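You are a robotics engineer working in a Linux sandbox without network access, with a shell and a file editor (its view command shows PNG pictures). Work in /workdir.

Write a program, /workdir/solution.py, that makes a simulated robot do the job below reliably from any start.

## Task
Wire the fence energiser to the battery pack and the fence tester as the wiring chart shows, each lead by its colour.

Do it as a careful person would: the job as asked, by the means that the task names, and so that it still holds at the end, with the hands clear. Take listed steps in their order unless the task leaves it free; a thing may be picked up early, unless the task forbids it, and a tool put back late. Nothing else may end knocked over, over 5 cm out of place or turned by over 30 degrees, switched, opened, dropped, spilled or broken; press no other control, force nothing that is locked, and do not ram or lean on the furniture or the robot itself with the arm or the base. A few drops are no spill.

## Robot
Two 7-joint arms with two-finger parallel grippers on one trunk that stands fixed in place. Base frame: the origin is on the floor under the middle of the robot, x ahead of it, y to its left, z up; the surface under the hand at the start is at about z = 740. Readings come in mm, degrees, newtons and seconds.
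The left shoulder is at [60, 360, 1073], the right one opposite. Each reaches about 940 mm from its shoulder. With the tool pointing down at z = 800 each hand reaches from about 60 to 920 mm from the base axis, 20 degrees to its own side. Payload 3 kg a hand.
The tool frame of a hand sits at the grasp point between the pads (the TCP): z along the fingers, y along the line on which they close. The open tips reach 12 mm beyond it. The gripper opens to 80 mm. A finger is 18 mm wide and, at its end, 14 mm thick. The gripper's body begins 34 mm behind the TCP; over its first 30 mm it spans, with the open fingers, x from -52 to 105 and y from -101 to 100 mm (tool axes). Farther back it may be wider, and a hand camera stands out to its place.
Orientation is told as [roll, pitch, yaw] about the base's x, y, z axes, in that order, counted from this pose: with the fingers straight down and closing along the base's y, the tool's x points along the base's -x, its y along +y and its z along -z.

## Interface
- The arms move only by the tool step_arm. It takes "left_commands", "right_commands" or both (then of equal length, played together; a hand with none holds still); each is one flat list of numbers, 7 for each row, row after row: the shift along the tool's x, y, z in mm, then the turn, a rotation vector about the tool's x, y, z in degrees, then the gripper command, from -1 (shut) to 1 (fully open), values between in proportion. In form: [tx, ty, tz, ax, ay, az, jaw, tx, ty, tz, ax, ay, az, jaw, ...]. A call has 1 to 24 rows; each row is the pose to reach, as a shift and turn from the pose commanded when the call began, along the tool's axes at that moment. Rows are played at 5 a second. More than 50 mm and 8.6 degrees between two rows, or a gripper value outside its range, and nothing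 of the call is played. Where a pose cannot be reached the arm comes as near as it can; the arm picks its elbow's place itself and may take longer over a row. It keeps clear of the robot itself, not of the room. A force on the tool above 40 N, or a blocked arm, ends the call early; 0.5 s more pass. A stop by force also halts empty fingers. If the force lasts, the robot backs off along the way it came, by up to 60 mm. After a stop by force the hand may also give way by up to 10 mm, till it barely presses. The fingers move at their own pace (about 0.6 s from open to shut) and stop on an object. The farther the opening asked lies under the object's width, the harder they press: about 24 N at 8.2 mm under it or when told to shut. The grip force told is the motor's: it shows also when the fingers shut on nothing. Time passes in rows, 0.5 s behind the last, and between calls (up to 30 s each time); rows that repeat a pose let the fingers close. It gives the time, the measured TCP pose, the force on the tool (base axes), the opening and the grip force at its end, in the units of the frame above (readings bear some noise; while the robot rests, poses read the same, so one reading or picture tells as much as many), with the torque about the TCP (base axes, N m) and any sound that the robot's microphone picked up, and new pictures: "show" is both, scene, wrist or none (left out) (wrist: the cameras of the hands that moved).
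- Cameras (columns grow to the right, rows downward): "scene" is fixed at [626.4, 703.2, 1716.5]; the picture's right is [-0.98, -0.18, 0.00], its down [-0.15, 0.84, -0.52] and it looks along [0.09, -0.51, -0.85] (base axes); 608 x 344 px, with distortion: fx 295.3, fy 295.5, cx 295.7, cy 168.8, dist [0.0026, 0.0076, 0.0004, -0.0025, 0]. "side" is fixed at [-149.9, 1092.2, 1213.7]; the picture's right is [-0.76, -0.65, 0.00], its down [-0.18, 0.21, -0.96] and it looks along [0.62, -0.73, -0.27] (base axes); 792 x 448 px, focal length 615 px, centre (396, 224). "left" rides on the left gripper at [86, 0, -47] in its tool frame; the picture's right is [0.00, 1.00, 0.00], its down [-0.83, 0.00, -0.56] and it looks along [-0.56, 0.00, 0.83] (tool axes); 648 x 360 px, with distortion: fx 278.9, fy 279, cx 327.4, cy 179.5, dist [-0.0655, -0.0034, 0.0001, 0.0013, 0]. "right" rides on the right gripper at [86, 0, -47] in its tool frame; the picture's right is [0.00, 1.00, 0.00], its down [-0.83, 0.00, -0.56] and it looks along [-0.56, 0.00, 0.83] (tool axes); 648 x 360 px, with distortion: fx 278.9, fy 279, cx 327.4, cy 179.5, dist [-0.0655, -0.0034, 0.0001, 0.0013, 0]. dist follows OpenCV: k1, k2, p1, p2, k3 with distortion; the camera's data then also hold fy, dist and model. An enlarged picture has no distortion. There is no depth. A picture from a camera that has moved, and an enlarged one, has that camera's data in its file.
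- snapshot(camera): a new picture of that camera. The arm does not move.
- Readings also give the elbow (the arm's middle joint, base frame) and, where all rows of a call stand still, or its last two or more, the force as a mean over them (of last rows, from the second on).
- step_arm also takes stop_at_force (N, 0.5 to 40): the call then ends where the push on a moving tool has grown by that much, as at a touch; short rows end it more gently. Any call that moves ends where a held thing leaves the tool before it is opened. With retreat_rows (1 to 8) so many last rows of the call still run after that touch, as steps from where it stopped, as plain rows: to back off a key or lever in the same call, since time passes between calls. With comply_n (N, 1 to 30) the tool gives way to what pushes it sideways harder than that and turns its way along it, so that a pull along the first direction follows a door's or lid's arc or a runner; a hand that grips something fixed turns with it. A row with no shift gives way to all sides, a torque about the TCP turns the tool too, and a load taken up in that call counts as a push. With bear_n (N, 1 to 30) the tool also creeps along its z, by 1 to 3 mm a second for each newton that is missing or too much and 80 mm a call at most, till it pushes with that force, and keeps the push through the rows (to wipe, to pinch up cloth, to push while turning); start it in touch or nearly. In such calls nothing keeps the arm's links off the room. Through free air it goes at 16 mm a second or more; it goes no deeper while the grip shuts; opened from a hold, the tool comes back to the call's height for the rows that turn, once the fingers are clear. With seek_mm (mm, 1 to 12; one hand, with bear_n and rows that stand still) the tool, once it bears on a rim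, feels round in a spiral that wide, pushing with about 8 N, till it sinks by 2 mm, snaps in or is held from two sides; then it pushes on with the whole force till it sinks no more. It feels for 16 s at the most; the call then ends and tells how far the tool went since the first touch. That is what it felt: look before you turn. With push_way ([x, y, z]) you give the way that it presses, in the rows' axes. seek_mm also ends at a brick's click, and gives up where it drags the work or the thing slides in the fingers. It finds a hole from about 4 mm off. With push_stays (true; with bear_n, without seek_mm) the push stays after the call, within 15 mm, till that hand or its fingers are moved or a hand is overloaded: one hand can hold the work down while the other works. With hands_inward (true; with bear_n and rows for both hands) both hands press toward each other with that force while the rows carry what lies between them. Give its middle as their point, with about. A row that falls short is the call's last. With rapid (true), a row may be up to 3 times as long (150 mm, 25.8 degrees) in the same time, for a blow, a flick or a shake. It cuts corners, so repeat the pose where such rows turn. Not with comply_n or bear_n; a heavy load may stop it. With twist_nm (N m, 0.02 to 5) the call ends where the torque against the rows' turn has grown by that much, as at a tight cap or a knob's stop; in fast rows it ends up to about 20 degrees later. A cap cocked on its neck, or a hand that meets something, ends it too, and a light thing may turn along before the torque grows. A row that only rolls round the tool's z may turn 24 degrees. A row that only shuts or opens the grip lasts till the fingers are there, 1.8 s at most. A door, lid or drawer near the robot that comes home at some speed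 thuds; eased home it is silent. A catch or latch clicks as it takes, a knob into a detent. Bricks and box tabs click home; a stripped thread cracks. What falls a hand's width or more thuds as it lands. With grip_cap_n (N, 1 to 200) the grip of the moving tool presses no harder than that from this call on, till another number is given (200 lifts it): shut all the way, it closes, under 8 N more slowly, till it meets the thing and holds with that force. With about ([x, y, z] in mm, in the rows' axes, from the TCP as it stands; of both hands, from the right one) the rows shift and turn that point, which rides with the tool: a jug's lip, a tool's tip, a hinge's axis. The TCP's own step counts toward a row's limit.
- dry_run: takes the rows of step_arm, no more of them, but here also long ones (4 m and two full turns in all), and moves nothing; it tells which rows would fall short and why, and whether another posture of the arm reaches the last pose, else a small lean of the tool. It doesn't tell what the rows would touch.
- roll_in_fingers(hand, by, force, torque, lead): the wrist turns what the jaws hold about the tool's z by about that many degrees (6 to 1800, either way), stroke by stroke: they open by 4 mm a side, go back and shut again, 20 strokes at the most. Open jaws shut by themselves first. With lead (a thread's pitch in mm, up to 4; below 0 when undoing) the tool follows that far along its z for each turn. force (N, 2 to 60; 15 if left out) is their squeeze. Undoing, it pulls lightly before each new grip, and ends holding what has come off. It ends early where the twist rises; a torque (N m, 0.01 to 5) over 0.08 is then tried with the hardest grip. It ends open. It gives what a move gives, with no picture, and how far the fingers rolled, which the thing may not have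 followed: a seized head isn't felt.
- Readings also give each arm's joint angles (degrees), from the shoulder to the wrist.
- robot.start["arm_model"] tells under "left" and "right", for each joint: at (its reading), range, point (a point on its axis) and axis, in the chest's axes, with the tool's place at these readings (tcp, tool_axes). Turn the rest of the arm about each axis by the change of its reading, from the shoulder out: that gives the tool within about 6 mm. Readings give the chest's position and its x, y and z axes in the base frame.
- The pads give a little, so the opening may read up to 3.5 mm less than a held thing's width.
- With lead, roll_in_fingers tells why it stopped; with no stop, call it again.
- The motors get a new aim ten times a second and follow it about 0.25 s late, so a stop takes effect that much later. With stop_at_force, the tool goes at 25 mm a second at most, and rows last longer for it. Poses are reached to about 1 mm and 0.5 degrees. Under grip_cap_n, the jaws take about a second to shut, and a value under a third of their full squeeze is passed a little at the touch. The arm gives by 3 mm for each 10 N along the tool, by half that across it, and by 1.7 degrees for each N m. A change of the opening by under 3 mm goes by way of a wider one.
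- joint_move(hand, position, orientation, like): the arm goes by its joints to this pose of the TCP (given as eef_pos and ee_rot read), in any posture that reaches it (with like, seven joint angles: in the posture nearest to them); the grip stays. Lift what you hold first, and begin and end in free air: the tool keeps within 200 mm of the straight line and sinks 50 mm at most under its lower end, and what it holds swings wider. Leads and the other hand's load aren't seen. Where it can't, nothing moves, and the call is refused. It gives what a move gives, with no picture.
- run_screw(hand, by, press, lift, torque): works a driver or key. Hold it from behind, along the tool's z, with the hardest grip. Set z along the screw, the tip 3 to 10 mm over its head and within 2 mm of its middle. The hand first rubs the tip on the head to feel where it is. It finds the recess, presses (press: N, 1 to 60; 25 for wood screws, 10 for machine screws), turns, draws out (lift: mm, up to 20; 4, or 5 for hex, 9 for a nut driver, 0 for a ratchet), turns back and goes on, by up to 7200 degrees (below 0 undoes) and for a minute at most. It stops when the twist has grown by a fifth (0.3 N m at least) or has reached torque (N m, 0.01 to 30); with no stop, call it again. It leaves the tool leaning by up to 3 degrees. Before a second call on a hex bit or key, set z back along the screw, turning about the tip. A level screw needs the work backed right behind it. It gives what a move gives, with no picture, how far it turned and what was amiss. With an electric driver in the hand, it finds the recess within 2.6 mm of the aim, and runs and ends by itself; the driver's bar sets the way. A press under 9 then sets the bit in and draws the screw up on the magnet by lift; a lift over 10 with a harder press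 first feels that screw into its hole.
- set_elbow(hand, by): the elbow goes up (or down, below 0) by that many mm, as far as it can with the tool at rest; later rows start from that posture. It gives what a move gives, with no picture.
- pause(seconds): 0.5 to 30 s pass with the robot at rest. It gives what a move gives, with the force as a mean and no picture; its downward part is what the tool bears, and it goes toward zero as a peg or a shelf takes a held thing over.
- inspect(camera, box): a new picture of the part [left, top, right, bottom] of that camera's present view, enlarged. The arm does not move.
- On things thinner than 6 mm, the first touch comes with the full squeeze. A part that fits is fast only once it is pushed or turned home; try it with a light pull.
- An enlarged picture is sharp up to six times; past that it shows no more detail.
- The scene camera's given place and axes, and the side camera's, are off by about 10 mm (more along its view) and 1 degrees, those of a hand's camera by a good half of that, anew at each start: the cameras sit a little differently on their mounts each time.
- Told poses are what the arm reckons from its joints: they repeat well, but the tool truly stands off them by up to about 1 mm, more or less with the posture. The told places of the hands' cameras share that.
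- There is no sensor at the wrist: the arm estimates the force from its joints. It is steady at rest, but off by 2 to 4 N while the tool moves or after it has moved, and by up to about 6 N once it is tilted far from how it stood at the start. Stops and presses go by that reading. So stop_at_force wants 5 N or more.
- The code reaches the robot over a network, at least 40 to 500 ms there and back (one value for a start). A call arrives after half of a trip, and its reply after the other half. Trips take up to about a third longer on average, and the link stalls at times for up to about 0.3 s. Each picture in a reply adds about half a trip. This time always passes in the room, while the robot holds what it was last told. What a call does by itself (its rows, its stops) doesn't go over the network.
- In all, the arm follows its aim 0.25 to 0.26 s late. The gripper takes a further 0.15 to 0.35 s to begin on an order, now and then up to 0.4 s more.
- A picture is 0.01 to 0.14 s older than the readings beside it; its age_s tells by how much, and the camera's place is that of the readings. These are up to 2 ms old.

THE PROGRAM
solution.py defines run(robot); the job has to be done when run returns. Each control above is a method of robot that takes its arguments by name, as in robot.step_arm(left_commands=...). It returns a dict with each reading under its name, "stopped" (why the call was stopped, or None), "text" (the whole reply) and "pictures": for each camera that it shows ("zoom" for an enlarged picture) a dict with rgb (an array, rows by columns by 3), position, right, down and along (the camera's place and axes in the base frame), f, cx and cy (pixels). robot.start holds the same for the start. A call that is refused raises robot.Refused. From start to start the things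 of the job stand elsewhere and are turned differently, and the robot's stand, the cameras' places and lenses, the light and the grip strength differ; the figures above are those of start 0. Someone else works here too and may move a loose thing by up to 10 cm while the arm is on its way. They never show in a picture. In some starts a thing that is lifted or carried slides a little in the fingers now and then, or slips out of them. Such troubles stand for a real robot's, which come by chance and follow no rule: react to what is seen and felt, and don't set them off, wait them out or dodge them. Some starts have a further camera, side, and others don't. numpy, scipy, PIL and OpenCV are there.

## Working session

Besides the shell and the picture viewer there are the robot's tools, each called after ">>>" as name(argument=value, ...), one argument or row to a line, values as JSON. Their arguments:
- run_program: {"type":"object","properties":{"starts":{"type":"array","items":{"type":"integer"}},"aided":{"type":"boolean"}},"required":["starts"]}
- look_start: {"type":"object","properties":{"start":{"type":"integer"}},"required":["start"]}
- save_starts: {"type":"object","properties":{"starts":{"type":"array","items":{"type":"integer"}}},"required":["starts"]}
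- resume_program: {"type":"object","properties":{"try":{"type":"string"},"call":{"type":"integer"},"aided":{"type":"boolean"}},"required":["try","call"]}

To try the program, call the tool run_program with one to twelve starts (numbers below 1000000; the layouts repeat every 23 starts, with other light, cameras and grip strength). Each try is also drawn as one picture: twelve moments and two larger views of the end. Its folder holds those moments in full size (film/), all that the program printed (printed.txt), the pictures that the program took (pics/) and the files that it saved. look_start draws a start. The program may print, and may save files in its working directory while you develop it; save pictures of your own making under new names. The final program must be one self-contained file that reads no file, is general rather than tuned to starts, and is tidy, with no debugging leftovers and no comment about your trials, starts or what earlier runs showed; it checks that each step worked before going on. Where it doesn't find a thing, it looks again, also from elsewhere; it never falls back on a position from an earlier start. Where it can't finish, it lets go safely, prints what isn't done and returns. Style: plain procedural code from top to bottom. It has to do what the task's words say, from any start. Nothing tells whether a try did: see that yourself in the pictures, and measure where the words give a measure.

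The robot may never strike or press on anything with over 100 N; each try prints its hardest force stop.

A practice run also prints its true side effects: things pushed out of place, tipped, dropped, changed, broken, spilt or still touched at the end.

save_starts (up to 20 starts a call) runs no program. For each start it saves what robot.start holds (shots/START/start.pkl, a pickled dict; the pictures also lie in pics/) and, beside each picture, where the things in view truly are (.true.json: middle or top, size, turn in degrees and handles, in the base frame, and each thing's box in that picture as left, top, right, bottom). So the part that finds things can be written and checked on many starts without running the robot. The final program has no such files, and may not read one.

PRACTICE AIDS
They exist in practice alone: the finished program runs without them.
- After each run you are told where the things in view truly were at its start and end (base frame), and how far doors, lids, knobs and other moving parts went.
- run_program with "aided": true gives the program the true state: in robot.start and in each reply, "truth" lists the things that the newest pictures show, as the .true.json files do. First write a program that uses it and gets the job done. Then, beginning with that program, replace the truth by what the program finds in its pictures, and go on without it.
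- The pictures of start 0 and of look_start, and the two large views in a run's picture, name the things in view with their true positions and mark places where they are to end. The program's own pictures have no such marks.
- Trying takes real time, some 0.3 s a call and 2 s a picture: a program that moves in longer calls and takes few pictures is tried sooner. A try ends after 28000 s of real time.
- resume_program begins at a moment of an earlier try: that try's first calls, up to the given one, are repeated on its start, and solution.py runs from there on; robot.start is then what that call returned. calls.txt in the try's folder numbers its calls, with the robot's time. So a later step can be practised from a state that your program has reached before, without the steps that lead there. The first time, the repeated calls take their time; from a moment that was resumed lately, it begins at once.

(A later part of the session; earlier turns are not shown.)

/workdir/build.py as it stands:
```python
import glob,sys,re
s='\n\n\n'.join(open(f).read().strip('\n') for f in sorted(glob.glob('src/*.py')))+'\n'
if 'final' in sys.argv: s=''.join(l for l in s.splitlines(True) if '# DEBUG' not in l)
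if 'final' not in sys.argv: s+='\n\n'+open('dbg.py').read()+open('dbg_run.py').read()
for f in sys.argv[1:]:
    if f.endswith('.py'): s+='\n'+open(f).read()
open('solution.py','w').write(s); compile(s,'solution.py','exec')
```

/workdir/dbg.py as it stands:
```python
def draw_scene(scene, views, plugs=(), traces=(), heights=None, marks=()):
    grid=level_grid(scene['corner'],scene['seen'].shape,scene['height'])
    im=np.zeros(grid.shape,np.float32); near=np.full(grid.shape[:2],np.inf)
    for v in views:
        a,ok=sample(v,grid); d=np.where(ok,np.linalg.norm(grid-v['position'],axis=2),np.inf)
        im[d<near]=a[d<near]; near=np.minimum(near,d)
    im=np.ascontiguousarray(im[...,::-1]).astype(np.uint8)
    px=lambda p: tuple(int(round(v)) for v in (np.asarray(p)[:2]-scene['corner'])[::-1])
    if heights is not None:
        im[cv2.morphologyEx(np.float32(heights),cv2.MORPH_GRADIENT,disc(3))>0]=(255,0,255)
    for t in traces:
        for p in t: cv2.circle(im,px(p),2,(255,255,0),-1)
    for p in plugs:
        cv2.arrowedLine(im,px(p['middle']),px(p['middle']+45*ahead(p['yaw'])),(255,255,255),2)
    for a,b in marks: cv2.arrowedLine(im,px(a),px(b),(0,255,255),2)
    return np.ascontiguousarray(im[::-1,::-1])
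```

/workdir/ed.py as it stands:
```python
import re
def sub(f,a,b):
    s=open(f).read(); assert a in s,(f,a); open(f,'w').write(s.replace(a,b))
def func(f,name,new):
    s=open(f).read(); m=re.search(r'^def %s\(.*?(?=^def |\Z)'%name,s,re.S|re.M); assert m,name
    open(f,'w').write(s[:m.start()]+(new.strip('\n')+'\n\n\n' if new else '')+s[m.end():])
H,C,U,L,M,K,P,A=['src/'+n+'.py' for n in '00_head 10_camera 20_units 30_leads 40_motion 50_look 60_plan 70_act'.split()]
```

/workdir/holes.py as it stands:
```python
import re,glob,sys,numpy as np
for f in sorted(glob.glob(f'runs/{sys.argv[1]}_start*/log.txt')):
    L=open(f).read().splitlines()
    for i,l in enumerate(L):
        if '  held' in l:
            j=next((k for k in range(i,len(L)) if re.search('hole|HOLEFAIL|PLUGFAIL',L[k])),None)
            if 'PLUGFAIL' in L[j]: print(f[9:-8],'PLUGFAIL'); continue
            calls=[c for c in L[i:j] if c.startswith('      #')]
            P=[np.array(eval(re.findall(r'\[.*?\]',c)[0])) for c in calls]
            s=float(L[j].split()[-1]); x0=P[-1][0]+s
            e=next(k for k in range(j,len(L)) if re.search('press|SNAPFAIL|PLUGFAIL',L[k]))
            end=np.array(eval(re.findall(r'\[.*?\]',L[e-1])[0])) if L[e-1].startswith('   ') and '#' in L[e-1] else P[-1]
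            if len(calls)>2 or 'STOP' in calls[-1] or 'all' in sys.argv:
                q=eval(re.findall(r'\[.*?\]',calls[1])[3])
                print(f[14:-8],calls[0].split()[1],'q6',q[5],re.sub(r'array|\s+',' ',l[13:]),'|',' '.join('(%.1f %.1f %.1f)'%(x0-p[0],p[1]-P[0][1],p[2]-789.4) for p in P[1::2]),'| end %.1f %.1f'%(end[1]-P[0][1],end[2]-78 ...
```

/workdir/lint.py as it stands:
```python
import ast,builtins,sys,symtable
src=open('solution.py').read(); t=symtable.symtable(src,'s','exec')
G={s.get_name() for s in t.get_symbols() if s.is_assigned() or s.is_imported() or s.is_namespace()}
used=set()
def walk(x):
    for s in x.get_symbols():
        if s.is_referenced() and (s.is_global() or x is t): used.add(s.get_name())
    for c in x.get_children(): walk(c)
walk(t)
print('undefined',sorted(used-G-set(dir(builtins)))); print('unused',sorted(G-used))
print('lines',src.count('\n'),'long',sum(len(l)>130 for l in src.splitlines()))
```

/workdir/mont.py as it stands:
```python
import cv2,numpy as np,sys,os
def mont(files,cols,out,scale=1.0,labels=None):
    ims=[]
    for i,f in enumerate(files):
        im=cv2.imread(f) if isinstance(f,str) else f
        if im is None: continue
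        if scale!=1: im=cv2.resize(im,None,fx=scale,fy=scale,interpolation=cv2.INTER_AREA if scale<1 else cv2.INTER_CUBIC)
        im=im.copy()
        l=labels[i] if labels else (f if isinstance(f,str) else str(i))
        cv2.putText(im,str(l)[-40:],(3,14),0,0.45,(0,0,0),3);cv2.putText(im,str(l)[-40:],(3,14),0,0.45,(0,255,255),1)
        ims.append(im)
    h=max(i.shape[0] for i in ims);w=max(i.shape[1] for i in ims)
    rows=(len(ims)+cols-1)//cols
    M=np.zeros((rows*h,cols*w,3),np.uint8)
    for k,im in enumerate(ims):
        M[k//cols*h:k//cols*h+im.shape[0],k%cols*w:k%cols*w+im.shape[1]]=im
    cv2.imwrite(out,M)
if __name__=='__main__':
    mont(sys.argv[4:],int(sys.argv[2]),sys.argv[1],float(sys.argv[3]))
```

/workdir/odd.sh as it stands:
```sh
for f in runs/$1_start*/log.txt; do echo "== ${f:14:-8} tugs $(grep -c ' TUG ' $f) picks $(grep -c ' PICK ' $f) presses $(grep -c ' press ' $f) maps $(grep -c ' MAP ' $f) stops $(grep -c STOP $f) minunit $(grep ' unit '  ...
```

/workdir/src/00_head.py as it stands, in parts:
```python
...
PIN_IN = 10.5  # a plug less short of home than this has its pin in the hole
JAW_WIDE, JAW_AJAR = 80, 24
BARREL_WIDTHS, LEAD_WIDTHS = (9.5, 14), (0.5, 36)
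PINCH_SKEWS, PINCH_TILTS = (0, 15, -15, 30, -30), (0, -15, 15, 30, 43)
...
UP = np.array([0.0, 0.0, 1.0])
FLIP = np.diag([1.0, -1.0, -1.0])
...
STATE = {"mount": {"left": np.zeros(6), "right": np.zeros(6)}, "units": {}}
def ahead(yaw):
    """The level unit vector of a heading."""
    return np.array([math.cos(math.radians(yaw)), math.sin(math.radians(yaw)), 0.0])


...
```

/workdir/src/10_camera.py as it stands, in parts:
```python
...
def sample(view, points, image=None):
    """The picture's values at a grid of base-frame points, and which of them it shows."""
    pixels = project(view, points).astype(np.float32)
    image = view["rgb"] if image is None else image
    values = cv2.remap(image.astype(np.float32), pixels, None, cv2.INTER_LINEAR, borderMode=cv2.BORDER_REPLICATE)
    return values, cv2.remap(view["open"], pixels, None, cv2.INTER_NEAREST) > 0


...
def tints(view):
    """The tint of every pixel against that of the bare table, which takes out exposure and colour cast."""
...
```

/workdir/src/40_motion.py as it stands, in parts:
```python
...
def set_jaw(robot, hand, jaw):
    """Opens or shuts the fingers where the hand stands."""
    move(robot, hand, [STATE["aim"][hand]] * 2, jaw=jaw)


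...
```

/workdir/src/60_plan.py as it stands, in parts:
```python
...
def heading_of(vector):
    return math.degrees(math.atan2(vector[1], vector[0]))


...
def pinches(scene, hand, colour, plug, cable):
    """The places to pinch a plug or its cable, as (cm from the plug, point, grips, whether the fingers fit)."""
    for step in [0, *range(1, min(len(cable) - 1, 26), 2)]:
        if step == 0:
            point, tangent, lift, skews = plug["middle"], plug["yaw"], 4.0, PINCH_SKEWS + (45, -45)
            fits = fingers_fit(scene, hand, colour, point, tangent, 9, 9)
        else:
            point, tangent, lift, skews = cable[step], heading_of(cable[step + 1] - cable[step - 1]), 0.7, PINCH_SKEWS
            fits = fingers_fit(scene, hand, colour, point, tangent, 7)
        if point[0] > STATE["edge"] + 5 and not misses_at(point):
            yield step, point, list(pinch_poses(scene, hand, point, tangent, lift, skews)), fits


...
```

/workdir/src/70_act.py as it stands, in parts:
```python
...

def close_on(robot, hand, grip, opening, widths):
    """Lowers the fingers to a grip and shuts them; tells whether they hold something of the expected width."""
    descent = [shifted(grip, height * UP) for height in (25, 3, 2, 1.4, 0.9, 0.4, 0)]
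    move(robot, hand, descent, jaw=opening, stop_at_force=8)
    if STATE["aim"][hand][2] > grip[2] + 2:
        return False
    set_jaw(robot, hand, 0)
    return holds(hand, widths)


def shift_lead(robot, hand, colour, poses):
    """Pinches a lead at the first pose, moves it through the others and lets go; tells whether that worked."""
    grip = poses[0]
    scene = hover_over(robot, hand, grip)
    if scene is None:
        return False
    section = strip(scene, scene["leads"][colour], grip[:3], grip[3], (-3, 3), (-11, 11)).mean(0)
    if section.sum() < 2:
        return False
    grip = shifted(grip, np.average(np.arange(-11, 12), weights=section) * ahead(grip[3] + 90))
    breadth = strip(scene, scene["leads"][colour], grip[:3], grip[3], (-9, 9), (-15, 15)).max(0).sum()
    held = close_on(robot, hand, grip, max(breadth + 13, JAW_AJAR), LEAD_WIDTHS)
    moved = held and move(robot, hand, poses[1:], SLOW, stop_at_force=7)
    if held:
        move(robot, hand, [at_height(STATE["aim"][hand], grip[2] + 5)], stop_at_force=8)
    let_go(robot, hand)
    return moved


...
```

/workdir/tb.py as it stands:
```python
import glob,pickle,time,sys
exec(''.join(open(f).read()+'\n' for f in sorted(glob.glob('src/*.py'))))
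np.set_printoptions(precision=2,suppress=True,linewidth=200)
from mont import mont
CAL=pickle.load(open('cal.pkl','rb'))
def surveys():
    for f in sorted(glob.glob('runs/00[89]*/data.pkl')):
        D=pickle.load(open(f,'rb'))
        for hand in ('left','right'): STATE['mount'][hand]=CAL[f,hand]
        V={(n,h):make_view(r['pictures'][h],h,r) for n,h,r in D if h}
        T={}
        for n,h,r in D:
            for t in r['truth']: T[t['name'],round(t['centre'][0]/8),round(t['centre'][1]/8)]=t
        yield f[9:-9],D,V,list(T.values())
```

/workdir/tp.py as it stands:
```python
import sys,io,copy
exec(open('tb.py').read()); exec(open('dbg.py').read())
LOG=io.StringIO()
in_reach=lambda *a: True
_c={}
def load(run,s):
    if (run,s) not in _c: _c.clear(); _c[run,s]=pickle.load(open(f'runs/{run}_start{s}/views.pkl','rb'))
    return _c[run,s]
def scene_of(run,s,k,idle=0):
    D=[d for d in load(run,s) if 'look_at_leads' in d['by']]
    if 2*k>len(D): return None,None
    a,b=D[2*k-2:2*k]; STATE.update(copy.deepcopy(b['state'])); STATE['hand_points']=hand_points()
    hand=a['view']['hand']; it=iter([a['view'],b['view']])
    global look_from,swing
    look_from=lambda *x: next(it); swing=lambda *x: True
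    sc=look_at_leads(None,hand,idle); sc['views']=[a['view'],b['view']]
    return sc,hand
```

```bash
cd /workdir; bash odd.sh 019 130; grep -n "STOP" runs/019_start312/log.txt | grep -v "as was asked" | cut -c1-500; n=$(grep -n "STOP" runs/019_start312/log.txt | grep -v "as was asked" | head -1 | cut -d: -f1); sed -n "$((n-14)),$((n+14))p" runs/019_start312/log.txt | cut -c1-210
```

```text
== 302 tugs 1 picks 8 presses 8 maps 9 stops 2 minunit 0.59
== 304 tugs 2 picks 8 presses 8 maps 10 stops 1 minunit 0.57
== 305 tugs 6 picks 8 presses 8 maps 14 stops 1 minunit 0.58
 314.1   SHORT left [486.5 346.7 771.6 -30.8  43.    0. ] [563.2 371.3 772.1 -30.7  42.6  -0.6]
 319.1   TUGFAIL
 321.5   SHORT left [609.9 220.7 850.    0.   55.    0. ] [576.3 314.2 921.6 -18.3  47.5  -0.3]
== 306 tugs 4 picks 8 presses 8 maps 12 stops 0 minunit 0.58
== 308 tugs 3 picks 8 presses 8 maps 11 stops 1 minunit 0.57
== 309 tugs 5 picks 8 presses 8 maps 13 stops 4 minunit 0.58
== 310 tugs 3 picks 8 presses 8 maps 11 stops 1 minunit 0.61
== 311 tugs 5 picks 9 presses 8 maps 14 stops 17 minunit 0.59
 303.5 PLUGFAIL ('energiser', 'MINUS')
 317.9   SHORT left [605.8 218.6 850.    0.   55.    0. ] [641.8 273.4 920.7 -11.1  48.9  -0.2]
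== 312 tugs 6 picks 8 presses 8 maps 14 stops 3 minunit 0.63
      #95 l [636.2, 565.1, 753.4] [0.2, -0.1, -99.1] F [-1.1, -1.2, 1.4] w 2.8 q [-34, 42, 14, 110, -19, 29, -105] STOP stopped in
== 314 tugs 2 picks 8 presses 8 maps 10 stops 3 minunit 0.56
== 318 tugs 2 picks 8 presses 8 maps 10 stops 2 minunit 0.6
== 320 tugs 4 picks 8 presses 8 maps 12 stops 8 minunit 0.59
111:      #95 l [636.2, 565.1, 753.4] [0.2, -0.1, -99.1] F [-1.1, -1.2, 1.4] w 2.8 q [-34, 42, 14, 110, -19, 29, -105] STOP stopped in row 1 (left hand): the force on the tool passed its limit at 40 N (the readings are from after the stop); the commanded pose is now the measured one  
      #83 l [609.5, 218.5, 849.4] [0.4, 55.1, -179.8] F [0.6, -2.2, 1.5] w 79.6 q [0, 21, 13, 131, -151, 31, -20]   
 196.9   unit energiser [746.4  99.7] -0.4 0.81
 196.9   unit battery [745.8 280. ] 0.0 0.76
 196.9   gap ('battery', 'PLUS') 0.9
 196.9   gap ('energiser', 'PLUS') 0.5
      #85 l [595.5, 389.7, 990.1] [0.1, 34.9, -159.9] F [-0.4, -1.2, -0.5] w 79.6 q [-5, -1, -3, 143, -59, 7, -111]   
      #87 l [595.1, 388.7, 990.3] [0.1, 34.9, -159.9] F [-0.3, -0.6, 0.9] w 79.6 q [-27, -2, 18, 143, -57, 7, -112]   
      #88 l [784.9, 419.2, 954.8] [-0.1, 32.1, -160.1] F [-1.6, -1.6, 0.4] w 79.6 q [-24, 30, 20, 104, -50, 20, -126]   
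 207.4 MAP 4 left black [826.1 513.8] -4 0.85 | black [832.3 581.5] -4 0.85
predicted 32 {'middle': array([695.2, 543.4, 745.5]), 'yaw': -1.140353633442146}
 207.4 TUG black [636.5 564.6 752.7  80.9   0. ] -> [503.3 584.6 768.7  80.9   0. ]
      #91 l [636.9, 564.9, 890.0] [0.1, -0.1, -99.2] F [-0.9, -0.4, 0.3] w 35.6 q [-39, 26, 20, 113, -12, 42, -110]   
      #92 l [636.2, 564.7, 798.1] [0.1, -0.1, -99.2] F [-0.8, -0.1, 0.1] w 35.6 q [-36, 36, 16, 112, -17, 33, -107]   
      #94 l [636.4, 565.0, 753.3] [0.1, -0.1, -99.2] F [-0.8, -0.9, 1.3] w 23.6 q [-34, 42, 14, 110, -19, 29, -106]   
      #95 l [636.2, 565.1, 753.4] [0.2, -0.1, -99.1] F [-1.1, -1.2, 1.4] w 2.8 q [-34, 42, 14, 110, -19, 29, -105] STOP stopped in row 1 (left hand): the force on the tool passed its limit at 40 N (the readings
      #96 l [503.3, 584.7, 769.2] [0.2, 0.0, -99.1] F [1.5, -1.1, -0.9] w 0.0 q [-44, 27, 14, 135, -20, 18, -111]   
      #97 l [502.8, 584.8, 757.8] [0.1, -0.1, -99.1] F [-0.3, 0.2, 0.8] w 0.0 q [-43, 29, 13, 134, -21, 17, -110]   
      #98 l [502.8, 584.8, 757.8] [0.1, -0.1, -99.1] F [0.0, 0.3, 0.5] w 24.0 q [-43, 29, 13, 134, -21, 17, -110]   
      #99 l [502.8, 585.1, 802.6] [0.1, 0.0, -99.2] F [-0.5, -1.2, -0.8] w 24.0 q [-47, 22, 17, 136, -17, 22, -113]   
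      #100 l [609.7, 218.4, 849.5] [0.1, 54.7, -179.9] F [0.2, -2.1, 1.5] w 80.0 q [-25, 26, 39, 133, -148, 36, -34]   
 238.9   unit energiser [745.6 100.6] -0.4 0.81
 238.9   unit battery [745.8 280.5] -0.4 0.75
 238.9   gap ('battery', 'PLUS') 0.9
 238.9   gap ('energiser', 'PLUS') 0.5
      #102 l [596.1, 388.4, 990.1] [0.0, 35.1, -160.1] F [-0.3, -1.6, -0.8] w 80.0 q [-33, -1, 25, 143, -58, 6, -112]   
      #104 l [595.2, 388.5, 989.9] [0.0, 35.1, -160.1] F [0.0, -0.8, -0.6] w 80.0 q [-33, -2, 25, 143, -58, 6, -112]   
      #105 l [785.3, 418.9, 955.1] [-0.2, 32.0, -160.0] F [-1.1, -1.1, 1.3] w 80.0 q [-28, 31, 25, 103, -53, 22, -124]   
 248.8 MAP 5 left black [823.9 513.9] -5 0.85 | black [829.7 581.5] -4 0.85
predicted 39 {'middle': array([692.8, 529. , 745.5]), 'yaw': -0.3941580550016397}
```

```bash
cd /workdir && cat > pinch.py <<'EOF'
import glob,re,sys,collections
import numpy as np
R=[]
for f in sorted(glob.glob(f'runs/{sys.argv[1]}_start*/log.txt')):
    L=open(f).readlines()
    for i,l in enumerate(L):
        m=re.search(r' TUG (\w+) \[(.*?)\] -> \[(.*?)\]',l)
        if not m: continue
        a=np.array(m[2].split(),float)
        rows=[re.search(r'#\d+ \w \[(.*?)\] \[.*?\] F \[(.*?)\] w (-?[\d.]+)',x) for x in L[i+1:i+7]]
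        if not all(rows): continue
        z=eval(rows[3][1])[2]; w=[float(r[3]) for r in rows]
        R.append((a[4],round(z-a[2],1),w[3],w[4],round(eval(rows[2][2])[2]-eval(rows[1][2])[2],1),f[5:-8]))
by=collections.defaultdict(list)
for r in R:
    if r[2]<8: by[r[0]].append(r)
for t,v in sorted(by.items()):
    print('tilt',t,len(v),'dz',np.percentile([r[1] for r in v],[0,50,100]),'w shut',np.percentile([r[2] for r in v],[0,10,50,100]),'w end',np.percentile([r[3] for r in v],[0,10,50,100]),'dFz',np.percentile([r[4] for r in v],[50,90,100]))
    print('   ',[r[1:] for r in v if r[3]<float(sys.argv[2])])
EOF
python pinch.py '01[3-9]' 1.7; grep -B12 -A3 "PLUGFAIL" runs/019_start311/log.txt | cut -c1-230; grep -B10 -A12 "314.1" runs/019_start305/log.txt | cut -c1-200
```

```text
tilt -15.0 19 dz [-0.4  0.1  0.5] w shut [2.1 2.2 2.5 3.1] w end [1.9  2.16 2.5  3.1 ] dFz [-0.3   1.04  2.8 ]
    []
tilt 0.0 136 dz [-0.5  0.1  1. ] w shut [2.   2.25 2.6  3.2 ] w end [0.  2.2 2.6 3.1] dFz [0.  1.4 2.5]
    [(np.float64(0.7), 2.8, 0.0, 1.2, '019_start312')]
tilt 15.0 34 dz [-0.4  0.1  0.6] w shut [2.2 2.3 2.7 3.1] w end [2.1 2.3 2.7 3.1] dFz [-0.05  1.86  2.3 ]
    []
tilt 30.0 13 dz [0.1 0.3 0.5] w shut [0.6  0.92 2.2  2.9 ] w end [ 0.3  1.4  2.3 23.8] dFz [1.3 1.6 2.1]
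    [(np.float64(0.2), 1.4, 1.4, 0.4, '014_start228'), (np.float64(0.5), 1.4, 1.4, -0.4, '015_start239'), (np.float64(0.3), 0.6, 0.3, -1.1, '015_start241')]
tilt 43.0 11 dz [-0.4  0.   0.3] w shut [1.1 1.6 2.3 2.7] w end [ 0.9  2.   2.4 24.1] dFz [0.7 1.3 1.7]
    [(np.float64(0.0), 1.6, 0.9, 1.0, '017_start283')]
      #132 l [784.1, 419.0, 954.8] [-0.1, 31.9, -159.9] F [0.2, -2.1, -0.6] w 80.0 q [-27, 31, 23, 104, -51, 21, -125]   
 283.4   buried black 33.0
 283.4 MAP 5 left black [696.3 324.8] 12 0.75 | black [687.9 446.6] 20 0.79
 283.4 PICK black [689.5 323.4 755.9 -22.   43. ] skew -34.0
      #135 l [689.4, 323.7, 889.9] [0.0, 43.0, 158.0] F [-0.6, 0.3, -0.1] w 35.7 q [-7, 31, -3, 122, -62, -25, -143]   
      #136 l [689.2, 324.0, 801.0] [0.0, 42.9, 158.0] F [-0.1, -1.4, -0.6] w 35.7 q [-3, 43, -5, 121, -43, -32, -160]   
      #138 l [688.9, 323.1, 756.1] [-0.1, 42.9, 157.9] F [0.1, -0.8, -1.0] w 37.8 q [-10, 50, 4, 119, -32, -32, -176]   
      #139 l [688.9, 323.1, 756.1] [-0.1, 42.9, 157.9] F [0.2, -1.0, -0.8] w 11.6 q [-10, 50, 4, 119, -32, -32, -176]   
 296.2   picked [688.9 323.3 755.9 -22.   43.    0. ]
      #140 l [655.8, 125.2, 816.4] [0.2, 29.8, 179.8] F [0.0, 0.1, -2.0] w 11.6 q [50, 39, -23, 121, 26, -4, -172]   
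      #141 l [656.1, 125.7, 815.9] [-0.2, 51.1, 179.6] F [0.0, -1.4, -1.7] w 11.6 q [55, 49, -26, 124, 25, -32, -162]   
 303.5   held None
 303.5 PLUGFAIL ('energiser', 'MINUS')
      #143 l [640.9, 323.7, 816.4] [0.1, 43.1, 158.0] F [-0.8, -2.2, -1.6] w 11.6 q [-19, 37, 13, 135, -26, -32, -185]   
      #144 l [689.1, 323.8, 815.8] [0.2, 43.0, 158.0] F [-1.5, -0.9, 0.4] w 11.6 q [-20, 41, 15, 126, -29, -26, -183]   
      #145 l [689.1, 323.9, 772.1] [0.4, 43.3, 158.2] F [-0.7, -0.1, 2.1] w 11.6 q [-18, 48, 13, 122, -27, -30, -186] STOP stopped in row 2 (left hand): the force on the tool changed by as much as was asked; the commanded pose now
      #121 l [594.4, 391.0, 990.3] [0.2, 35.2, -160.0] F [1.3, 0.9, -0.6] w 79.8 q [-26, -2, 17, 143, -59, 6, -111]   
      #122 l [784.7, 420.5, 955.3] [0.0, 31.9, -159.9] F [-0.5, 0.9, 0.4] w 79.8 q [-24, 30, 20, 104, -48, 20, -127]   
 292.6 MAP 6 left red [867.4 404.4] 2 0.88 | red [834.9 468.5] 4 0.86
predicted 59 {'middle': array([677.6, 381.6, 745.5]), 'yaw': 7.1168173263751555}
 292.6 TUG red [673.9 386.7 755.6 -30.8  43. ] -> [486.5 346.7 771.6 -30.8  43. ]
      #125 l [673.7, 386.5, 889.8] [-0.1, 43.1, 149.2] F [-0.3, 0.7, -0.1] w 36.5 q [-64, 45, 49, 126, -63, -5, -177]   
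      #126 l [674.1, 386.7, 800.2] [-0.1, 43.1, 149.3] F [0.7, 0.2, -0.1] w 36.5 q [-42, 48, 25, 120, -60, -19, -177]   
      #128 l [673.0, 386.2, 755.4] [-0.1, 43.0, 149.3] F [-0.9, 1.5, 0.3] w 24.3 q [-36, 53, 19, 117, -56, -24, -180]   
      #129 l [673.1, 386.2, 755.4] [-0.1, 43.0, 149.3] F [-0.9, 0.8, -0.2] w 0.8 q [-36, 53, 19, 117, -56, -24, -180]   
      #130 l [563.2, 371.3, 772.1] [0.6, 42.6, 149.3] F [-2.5, 0.3, -1.2] w 0.8 q [-46, 45, 27, 143, -34, -32, -208]   
 314.1   SHORT left [486.5 346.7 771.6 -30.8  43.    0. ] [563.2 371.3 772.1 -30.7  42.6  -0.6]
      #131 l [563.8, 371.8, 761.9] [1.3, 42.5, 149.7] F [-1.1, 0.5, -0.4] w 0.8 q [-45, 47, 26, 142, -34, -32, -208]   
      #132 l [563.8, 371.7, 762.0] [1.3, 42.5, 149.7] F [-1.0, 0.5, -0.3] w 23.6 q [-45, 47, 26, 142, -34, -32, -208]   
      #133 l [551.8, 377.9, 805.6] [0.6, 42.6, 149.2] F [-2.1, 0.1, -0.9] w 23.6 q [-49, 38, 28, 147, -40, -31, -201]   
 319.1   TUGFAIL
      #134 l [576.3, 314.2, 921.6] [0.3, 47.5, 161.7] F [-2.1, 1.0, -1.2] w 80.2 q [-57, 24, 58, 155, 0, -32, -208]   
 321.5   SHORT left [609.9 220.7 850.    0.   55.    0. ] [576.3 314.2 921.6 -18.3  47.5  -0.3]
      #135 l [576.7, 314.2, 999.6] [0.3, 47.5, 161.7] F [-2.2, 0.0, -2.0] w 80.2 q [-95, 11, 91, 155, -24, -20, -180]   
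      #136 l [614.9, 481.6, 1020.0] [0.2, 25.0, -154.9] F [-0.3, 1.5, 0.6] w 80.2 q [-98, 59, 97, 130, -84, 63, -116]   
      #137 l [609.5, 220.7, 849.7] [-0.2, 55.0, 179.9] F [-1.6, 0.3, 0.4] w 80.2 q [-63, 65, 71, 138, -151, 58, -73]   
 328.7   unit energiser [746.  98.] -0.4 0.82
 328.7   unit battery [731.  280.3] -0.7 0.71
 328.7   gap ('battery', 'MINUS') 0.4
```

```bash
cd /workdir && cat > t19.py <<'EOF'
exec(open('tp.py').read())
ims=[];L=[]
for d in load('019',311):
    if 135<d['call']<175 and ('hover_over' in d['by'] or 'plug_in' in d['by']):
        ims.append(d['view']['rgb'][...,::-1].copy()); L.append(str(d['call']))
for k in (5,6):
    ims.append(cv2.resize(cv2.imread(f'runs/019_start311/map_{k:02d}.jpg')[200:560,100:748],(648,360))); L.append(f'map {k}')
mont(ims,3,'v/a.png',0.85,L)
EOF
python t19.py; grep -vE "^      #| unit |  gap " runs/019_start311/log.txt | cut -c1-160 | sed -n 4,45p
```

```text
  56.0   buried black 12.0
  56.0 MAP 1 left red [749.9 365.8] -3 0.87 | red [752.5 434.8] -4 0.86 | black [842.  400.6] 7 0.84 | black [809.3 471.2] 11 0.84
predicted 79 {'middle': array([679.6, 322.4, 745.5]), 'yaw': 46.315973944346865}
  56.0 TUG red [575.4 378.2 752.7 144.8   0. ] -> [556.5 198.2 768.7 144.8   0. ]
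 102.2   buried black 5.0
 102.2 MAP 2 left red [696.8 281.6] 46 0.84 | red [669.  387.6] 51 0.83 | black [841.8 401.6] 11 0.86 | black [808.7 472.3] 12 0.84
 102.2 PICK red [692.  276.5 755.9  22.   43. ] skew -24.0
 115.1   picked [692.7 276.2 755.9  22.   43.    0. ]
 121.5   held [24.  0.]
 176.2   hole 8.0
 184.1   press -1.0
 184.1 PLUGGED ('energiser', 'PLUS')
 198.9   buried black 5.0
 198.9 MAP 3 left red [671.4 384.1] 42 0.84 | black [841.6 401.7] 11 0.86 | black [808.4 472.2] 12 0.85
 198.9 PICK red [666.2 379.4 755.9  42.   35. ] skew 0.0
 211.4   picked [667.3 379.6 755.9  42.   35.    0. ]
 218.3   held [21.5 -0.5]
 226.1   hole 9.4
 231.7   press 0.0
 231.7 PLUGGED ('battery', 'PLUS')
 246.8   buried black 22.0
 246.8 MAP 4 left black [781.8 377.6] 36 0.82 | black [757.  443.2] 38 0.84
predicted 43 {'middle': array([690.2, 382.5, 745.5]), 'yaw': 11.087455706610996}
 246.8 TUG black [611.9 340.6 754.6  56.3  15. ] -> [520.5 420.6 770.6  56.3  15. ]
 283.4   buried black 33.0
 283.4 MAP 5 left black [696.3 324.8] 12 0.75 | black [687.9 446.6] 20 0.79
 283.4 PICK black [689.5 323.4 755.9 -22.   43. ] skew -34.0
 296.2   picked [688.9 323.3 755.9 -22.   43.    0. ]
 303.5   held None
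 303.5 PLUGFAIL ('energiser', 'MINUS')
 317.9   SHORT left [605.8 218.6 850.    0.   55.    0. ] [641.8 273.4 920.7 -11.1  48.9  -0.2]
 336.0   buried black 19.0
 336.0 MAP 6 left black [697.1 314.9] 61 0.65 | black [657.3 390.6] 63 0.78
predicted 190 {'middle': array([659.7, 285.3, 745.5]), 'yaw': 29.45799577507381}
 336.0 TUG black [659.5 247.8 755.6  40.6  30. ] -> [592.5 247.8 771.6  40.6  30. ]
 369.2   buried black 83.0
 369.2 MAP 7 left black [660.4 284.5] 35 0.77 | black [652.8 385.7] 43 0.82
 369.2 PICK black [654.7 280.5 755.9  35.   35. ] skew 0.0
 382.2   picked [654.9 280.9 755.9  32.   35.    0. ]
 389.1   held [24.  -0.5]
 404.6   hole 8.0
 414.6   press -1.3
```

View /workdir/v/a.png

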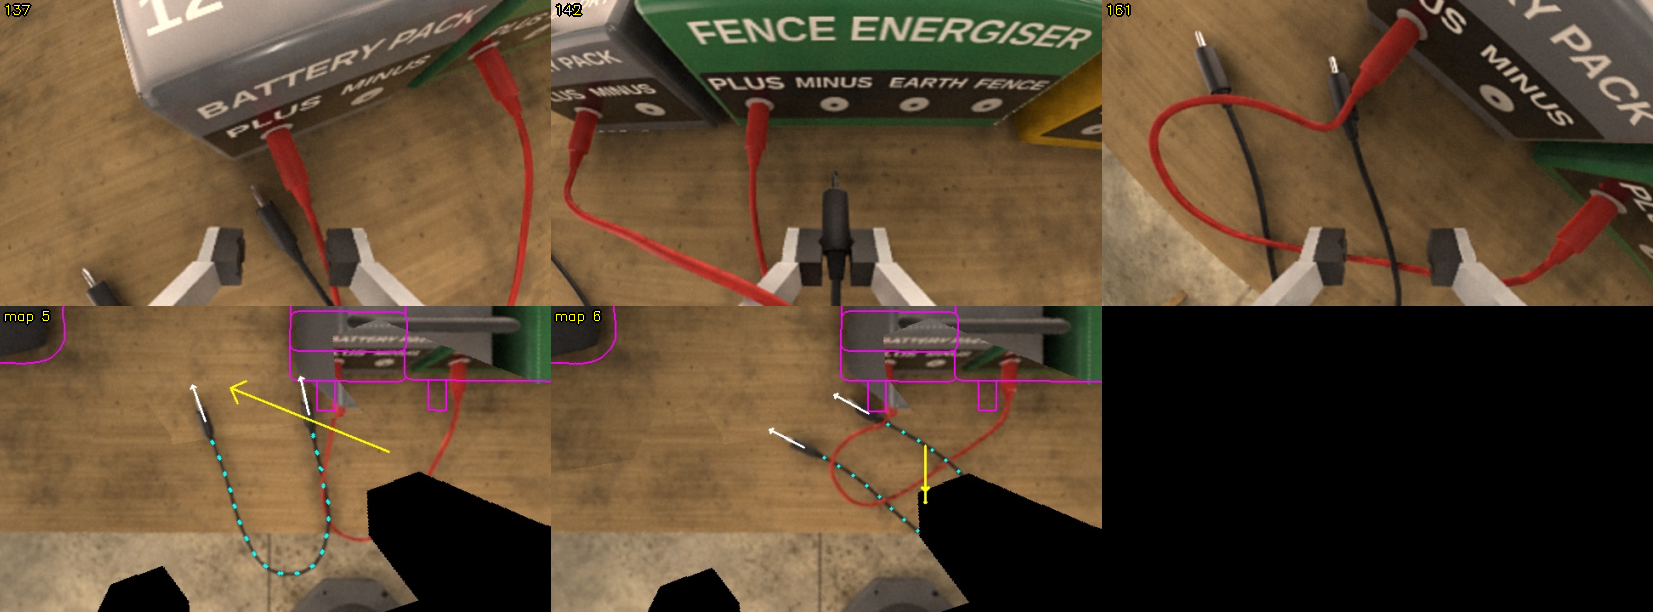

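```bash
cd /workdir && cat > t20.py <<'EOF'
exec(open('tp.py').read())
import glob,re
out=[]
for f in sorted(glob.glob('runs/01[3-9]_start*/views.pkl')):
    run,s=f[5:8],int(f[14:-10])
    for d in load(run,s):
        if 'plug_in' in d['by']:
            STATE.update(d['state']); v=d['view']; pos,ax=v['tool']
            yaw=Rotation.from_matrix(ax@FLIP).as_euler('ZYX',degrees=True)[0]
            off=np.moveaxis(np.mgrid[0:60:0.5,-18:18.1:0.5],0,-1)
            pts=pos-2*UP+off@[ahead(yaw),ahead(yaw+90)]
            out.append((run,s,d['call'],sample(v,pts)[0],sample(v,pts,tints(v))[0]))
pickle.dump(out,open('v/held.pkl','wb')); print(len(out))
EOF
python t20.py; cat > t21.py <<'EOF'
import pickle,numpy as np,cv2
from mont import mont
D=pickle.load(open('v/held.pkl','rb')); off=np.moveaxis(np.mgrid[0:60:0.5,-18:18.1:0.5],0,-1)
def pinm(im):
    along, across = np.mgrid[-4:20:0.5, -5:5.1:0.5]
    pin = cv2.GaussianBlur(np.float32((along >= 0) & (along < 15) & (np.abs(across) < 1.8)), (0, 0), 1.0)
    sc = cv2.matchTemplate(np.log(im[20:112,12:-12].min(2) + 8), pin, cv2.TM_CCOEFF_NORMED)
    return sc.max(), *(off[20:112,12:-12][np.unravel_index(sc.argmax(), sc.shape)] - [along.min(), across.min()])
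def sil(t):
    return np.minimum(np.linalg.norm(t*np.float32([1,1,0.25]),axis=2)/0.33,1)**2
def silm(t):
    along, across = np.mgrid[-6:20:0.5, -11:11.1:0.5]
    tp = cv2.GaussianBlur(np.float32((along < 15) & (np.abs(across) < np.where(along < 0, 7.2, 2))), (0, 0), 1.5)
    sc = cv2.matchTemplate(sil(t[20:]), tp, cv2.TM_CCOEFF_NORMED)
    return sc.max(), *(off[20:][np.unravel_index(sc.argmax(), sc.shape)] - [along.min(), across.min()])
R=np.array([[*pinm(d[3]),*silm(d[4])] for d in D]); np.set_printoptions(precision=2,suppress=True)
print('pin',np.percentile(R[:,0],[0,1,5,50]),'sil',np.percentile(R[:,3],[0,1,5,50]))
print('d reach',np.percentile(R[:,4]-R[:,1],[0,1,5,50,95,99,100]),'d left',np.percentile(R[:,5]-R[:,2],[0,1,5,50,95,99,100]))
dr=R[:,4]-R[:,1]
idx=list(dict.fromkeys([*np.argsort(R[:,0])[:4],*np.argsort(R[:,3])[:4],*np.argsort(-abs(dr-np.median(dr)))[:5],*np.argsort(-abs(R[:,5]-R[:,2]))[:3]]))[:12]
ims=[];L=[]
for i in idx:
    a=np.uint8(np.clip(D[i][3][::-1,::-1,::-1]*1.3,0,255)); m=np.uint8(np.dstack([sil(D[i][4])[::-1,::-1]*255]*3))
    ims.append(cv2.resize(np.vstack([a,m]),None,fx=1.8,fy=1.8)); L.append(f'{D[i][1]}:{D[i][2]}'); print(D[i][:3],R[i])
mont(ims,12,'v/a.png',1,L)
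EOF
python t21.py; python holes.py 019 | tail -15
```

```text
497
pin [0.46 0.73 0.78 0.86] sil [0.66 0.75 0.83 0.93]
d reach [-6.   -3.52 -1.5   1.    1.5   2.5  12.5 ] d left [-0.5 -0.5 -0.5  0.   0.   0.5  0.5]
('019', 311, 142) [ 0.46 14.5  -0.5   0.78 27.    0.  ]
('015', 230, 317) [ 0.7  26.   -2.5   0.85 25.5  -2.5 ]
('017', 296, 198) [ 0.7  25.    2.    0.91 25.    1.5 ]
('017', 296, 175) [ 0.7  25.    1.5   0.92 25.5   1.5 ]
('017', 293, 297) [ 0.81 28.5   0.    0.66 23.    0.5 ]
('019', 308, 246) [ 0.84 29.5  -1.5   0.68 25.   -1.  ]
('015', 245, 192) [ 0.8  28.5  -0.5   0.68 22.5  -0.5 ]
('017', 298, 265) [ 0.85 32.    1.5   0.71 26.5   1.5 ]
('013', 117, 49) [ 0.88 23.5  -0.5   0.94 24.5  -1.  ]
('019', 318, 210) [ 0.81 24.5   2.    0.94 24.5   1.5 ]
('019', 318, 123) [ 0.87 25.    1.    0.87 24.    0.5 ]
309 l q6 12  [22.5 -0.5] | (12.7 -0.6 -0.9) (8.0 -0.7 -1.7) | end -0.5 -1.2
309 r q6 46  [23.5 1. ] | (12.6 0.6 0.4) (9.9 0.2 -2.6) | end 0.2 -1.5
309 r q6 35  [23.5 0.5] | (9.0 0.0 -0.1) | end -0.1 -0.2
310 r q6 47  [27.5 -0.5] | (11.0 0.5 -0.6) (8.0 0.5 -1.7) | end 0.8 -1.2
311 l q6 17  [24. 0.] | (12.5 -0.4 -0.6) (11.4 -0.1 -2.0) (12.3 -0.2 2.7) (12.3 -2.3 -0.5) (12.4 1.8 0.8) (12.2 -2.0 -1.7) (12.4 -2.2 1.9) (11.2 1.0 -2.9) (12.4 2.2 2.9) (10.3 0.4 -3.5) (12.5 -1.0 3.4) (12.2 -3.5 -0.1) (12.3 2.9 -0.6) (8.0 -0.2 -3.6) | end 0.0 -2.9
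311 l q6 1  [21.5 -0.5] | (9.4 0.0 -0.5) | end 0.1 -0.5
start311 PLUGFAIL
311 l q6 12  [24. -0.5] | (10.2 0.3 0.3) (11.6 -0.1 -2.1) (8.0 0.4 1.4) | end -0.3 0.2
312 l q6 5  [22.5 1.5] | (10.8 0.2 -0.3) (11.6 -0.1 -1.8) (8.0 0.2 1.2) | end -0.5 0.9
314 l q6 0  [23. 0.5] | (10.7 -0.1 -0.1) (11.4 1.2 -1.1) (8.0 0.4 0.3) | end -0.6 0.0
314 r q6 49  [22. 1.5] | (9.2 0.2 0.6) | end 0.4 0.4
318 l q6 11  [23.5 0.5] | (9.0 0.3 -0.4) | end 0.7 0.0
318 l q6 -6  [24.5 1. ] | (10.1 1.3 0.3) | end 1.1 0.3
320 l q6 12  [27.5 -0.5] | (10.7 -0.3 0.5) (12.1 -0.5 -2.2) (8.0 -0.3 1.2) | end -0.3 1.4
320 l q6 2  [27. -1.] | (12.8 0.0 -0.4) (10.9 0.4 -1.4) (12.8 0.6 2.0) (12.7 -1.9 0.0) (12.7 1.8 0.2) (8.1 0.0 -1.9) | end -0.4 -1.6
```

View /workdir/v/a.png

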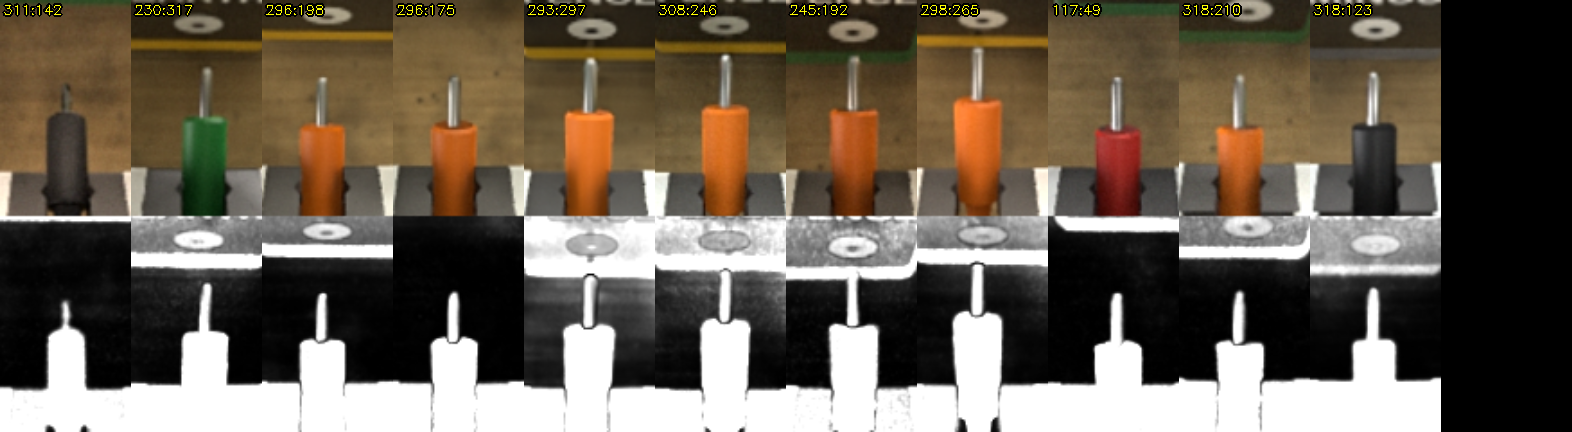

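```bash
cd /workdir && cat > e11.py <<'EOF'
from ed import *
sub(H, "JAW_WIDE, JAW_AJAR = 80, 24", "JAW_WIDE, JAW_AJAR, JAW_PINCH = 80, 24, 1")
sub(H, "(9.5, 14), (0.5, 36)", "(9.5, 14), (JAW_PINCH + 0.6, 36)")
sub(P, "heading_of(cable[step + 1] - cable[step - 1]), 0.7,", "heading_of(cable[step + 1] - cable[step - 1]), 0.3,")
sub(A, "def close_on(robot, hand, grip, opening, widths):", "def close_on(robot, hand, grip, opening, widths, shut=0):")
sub(A, "    set_jaw(robot, hand, 0)\n", "    set_jaw(robot, hand, shut)\n")
sub(A, "max(breadth + 13, JAW_AJAR), LEAD_WIDTHS)", "max(breadth + 13, JAW_AJAR), LEAD_WIDTHS, JAW_PINCH)")
EOF
python e11.py && python build.py final && python lint.py && python build.py
```

```text
undefined []
unused ['run']
lines 1177 long 0
```

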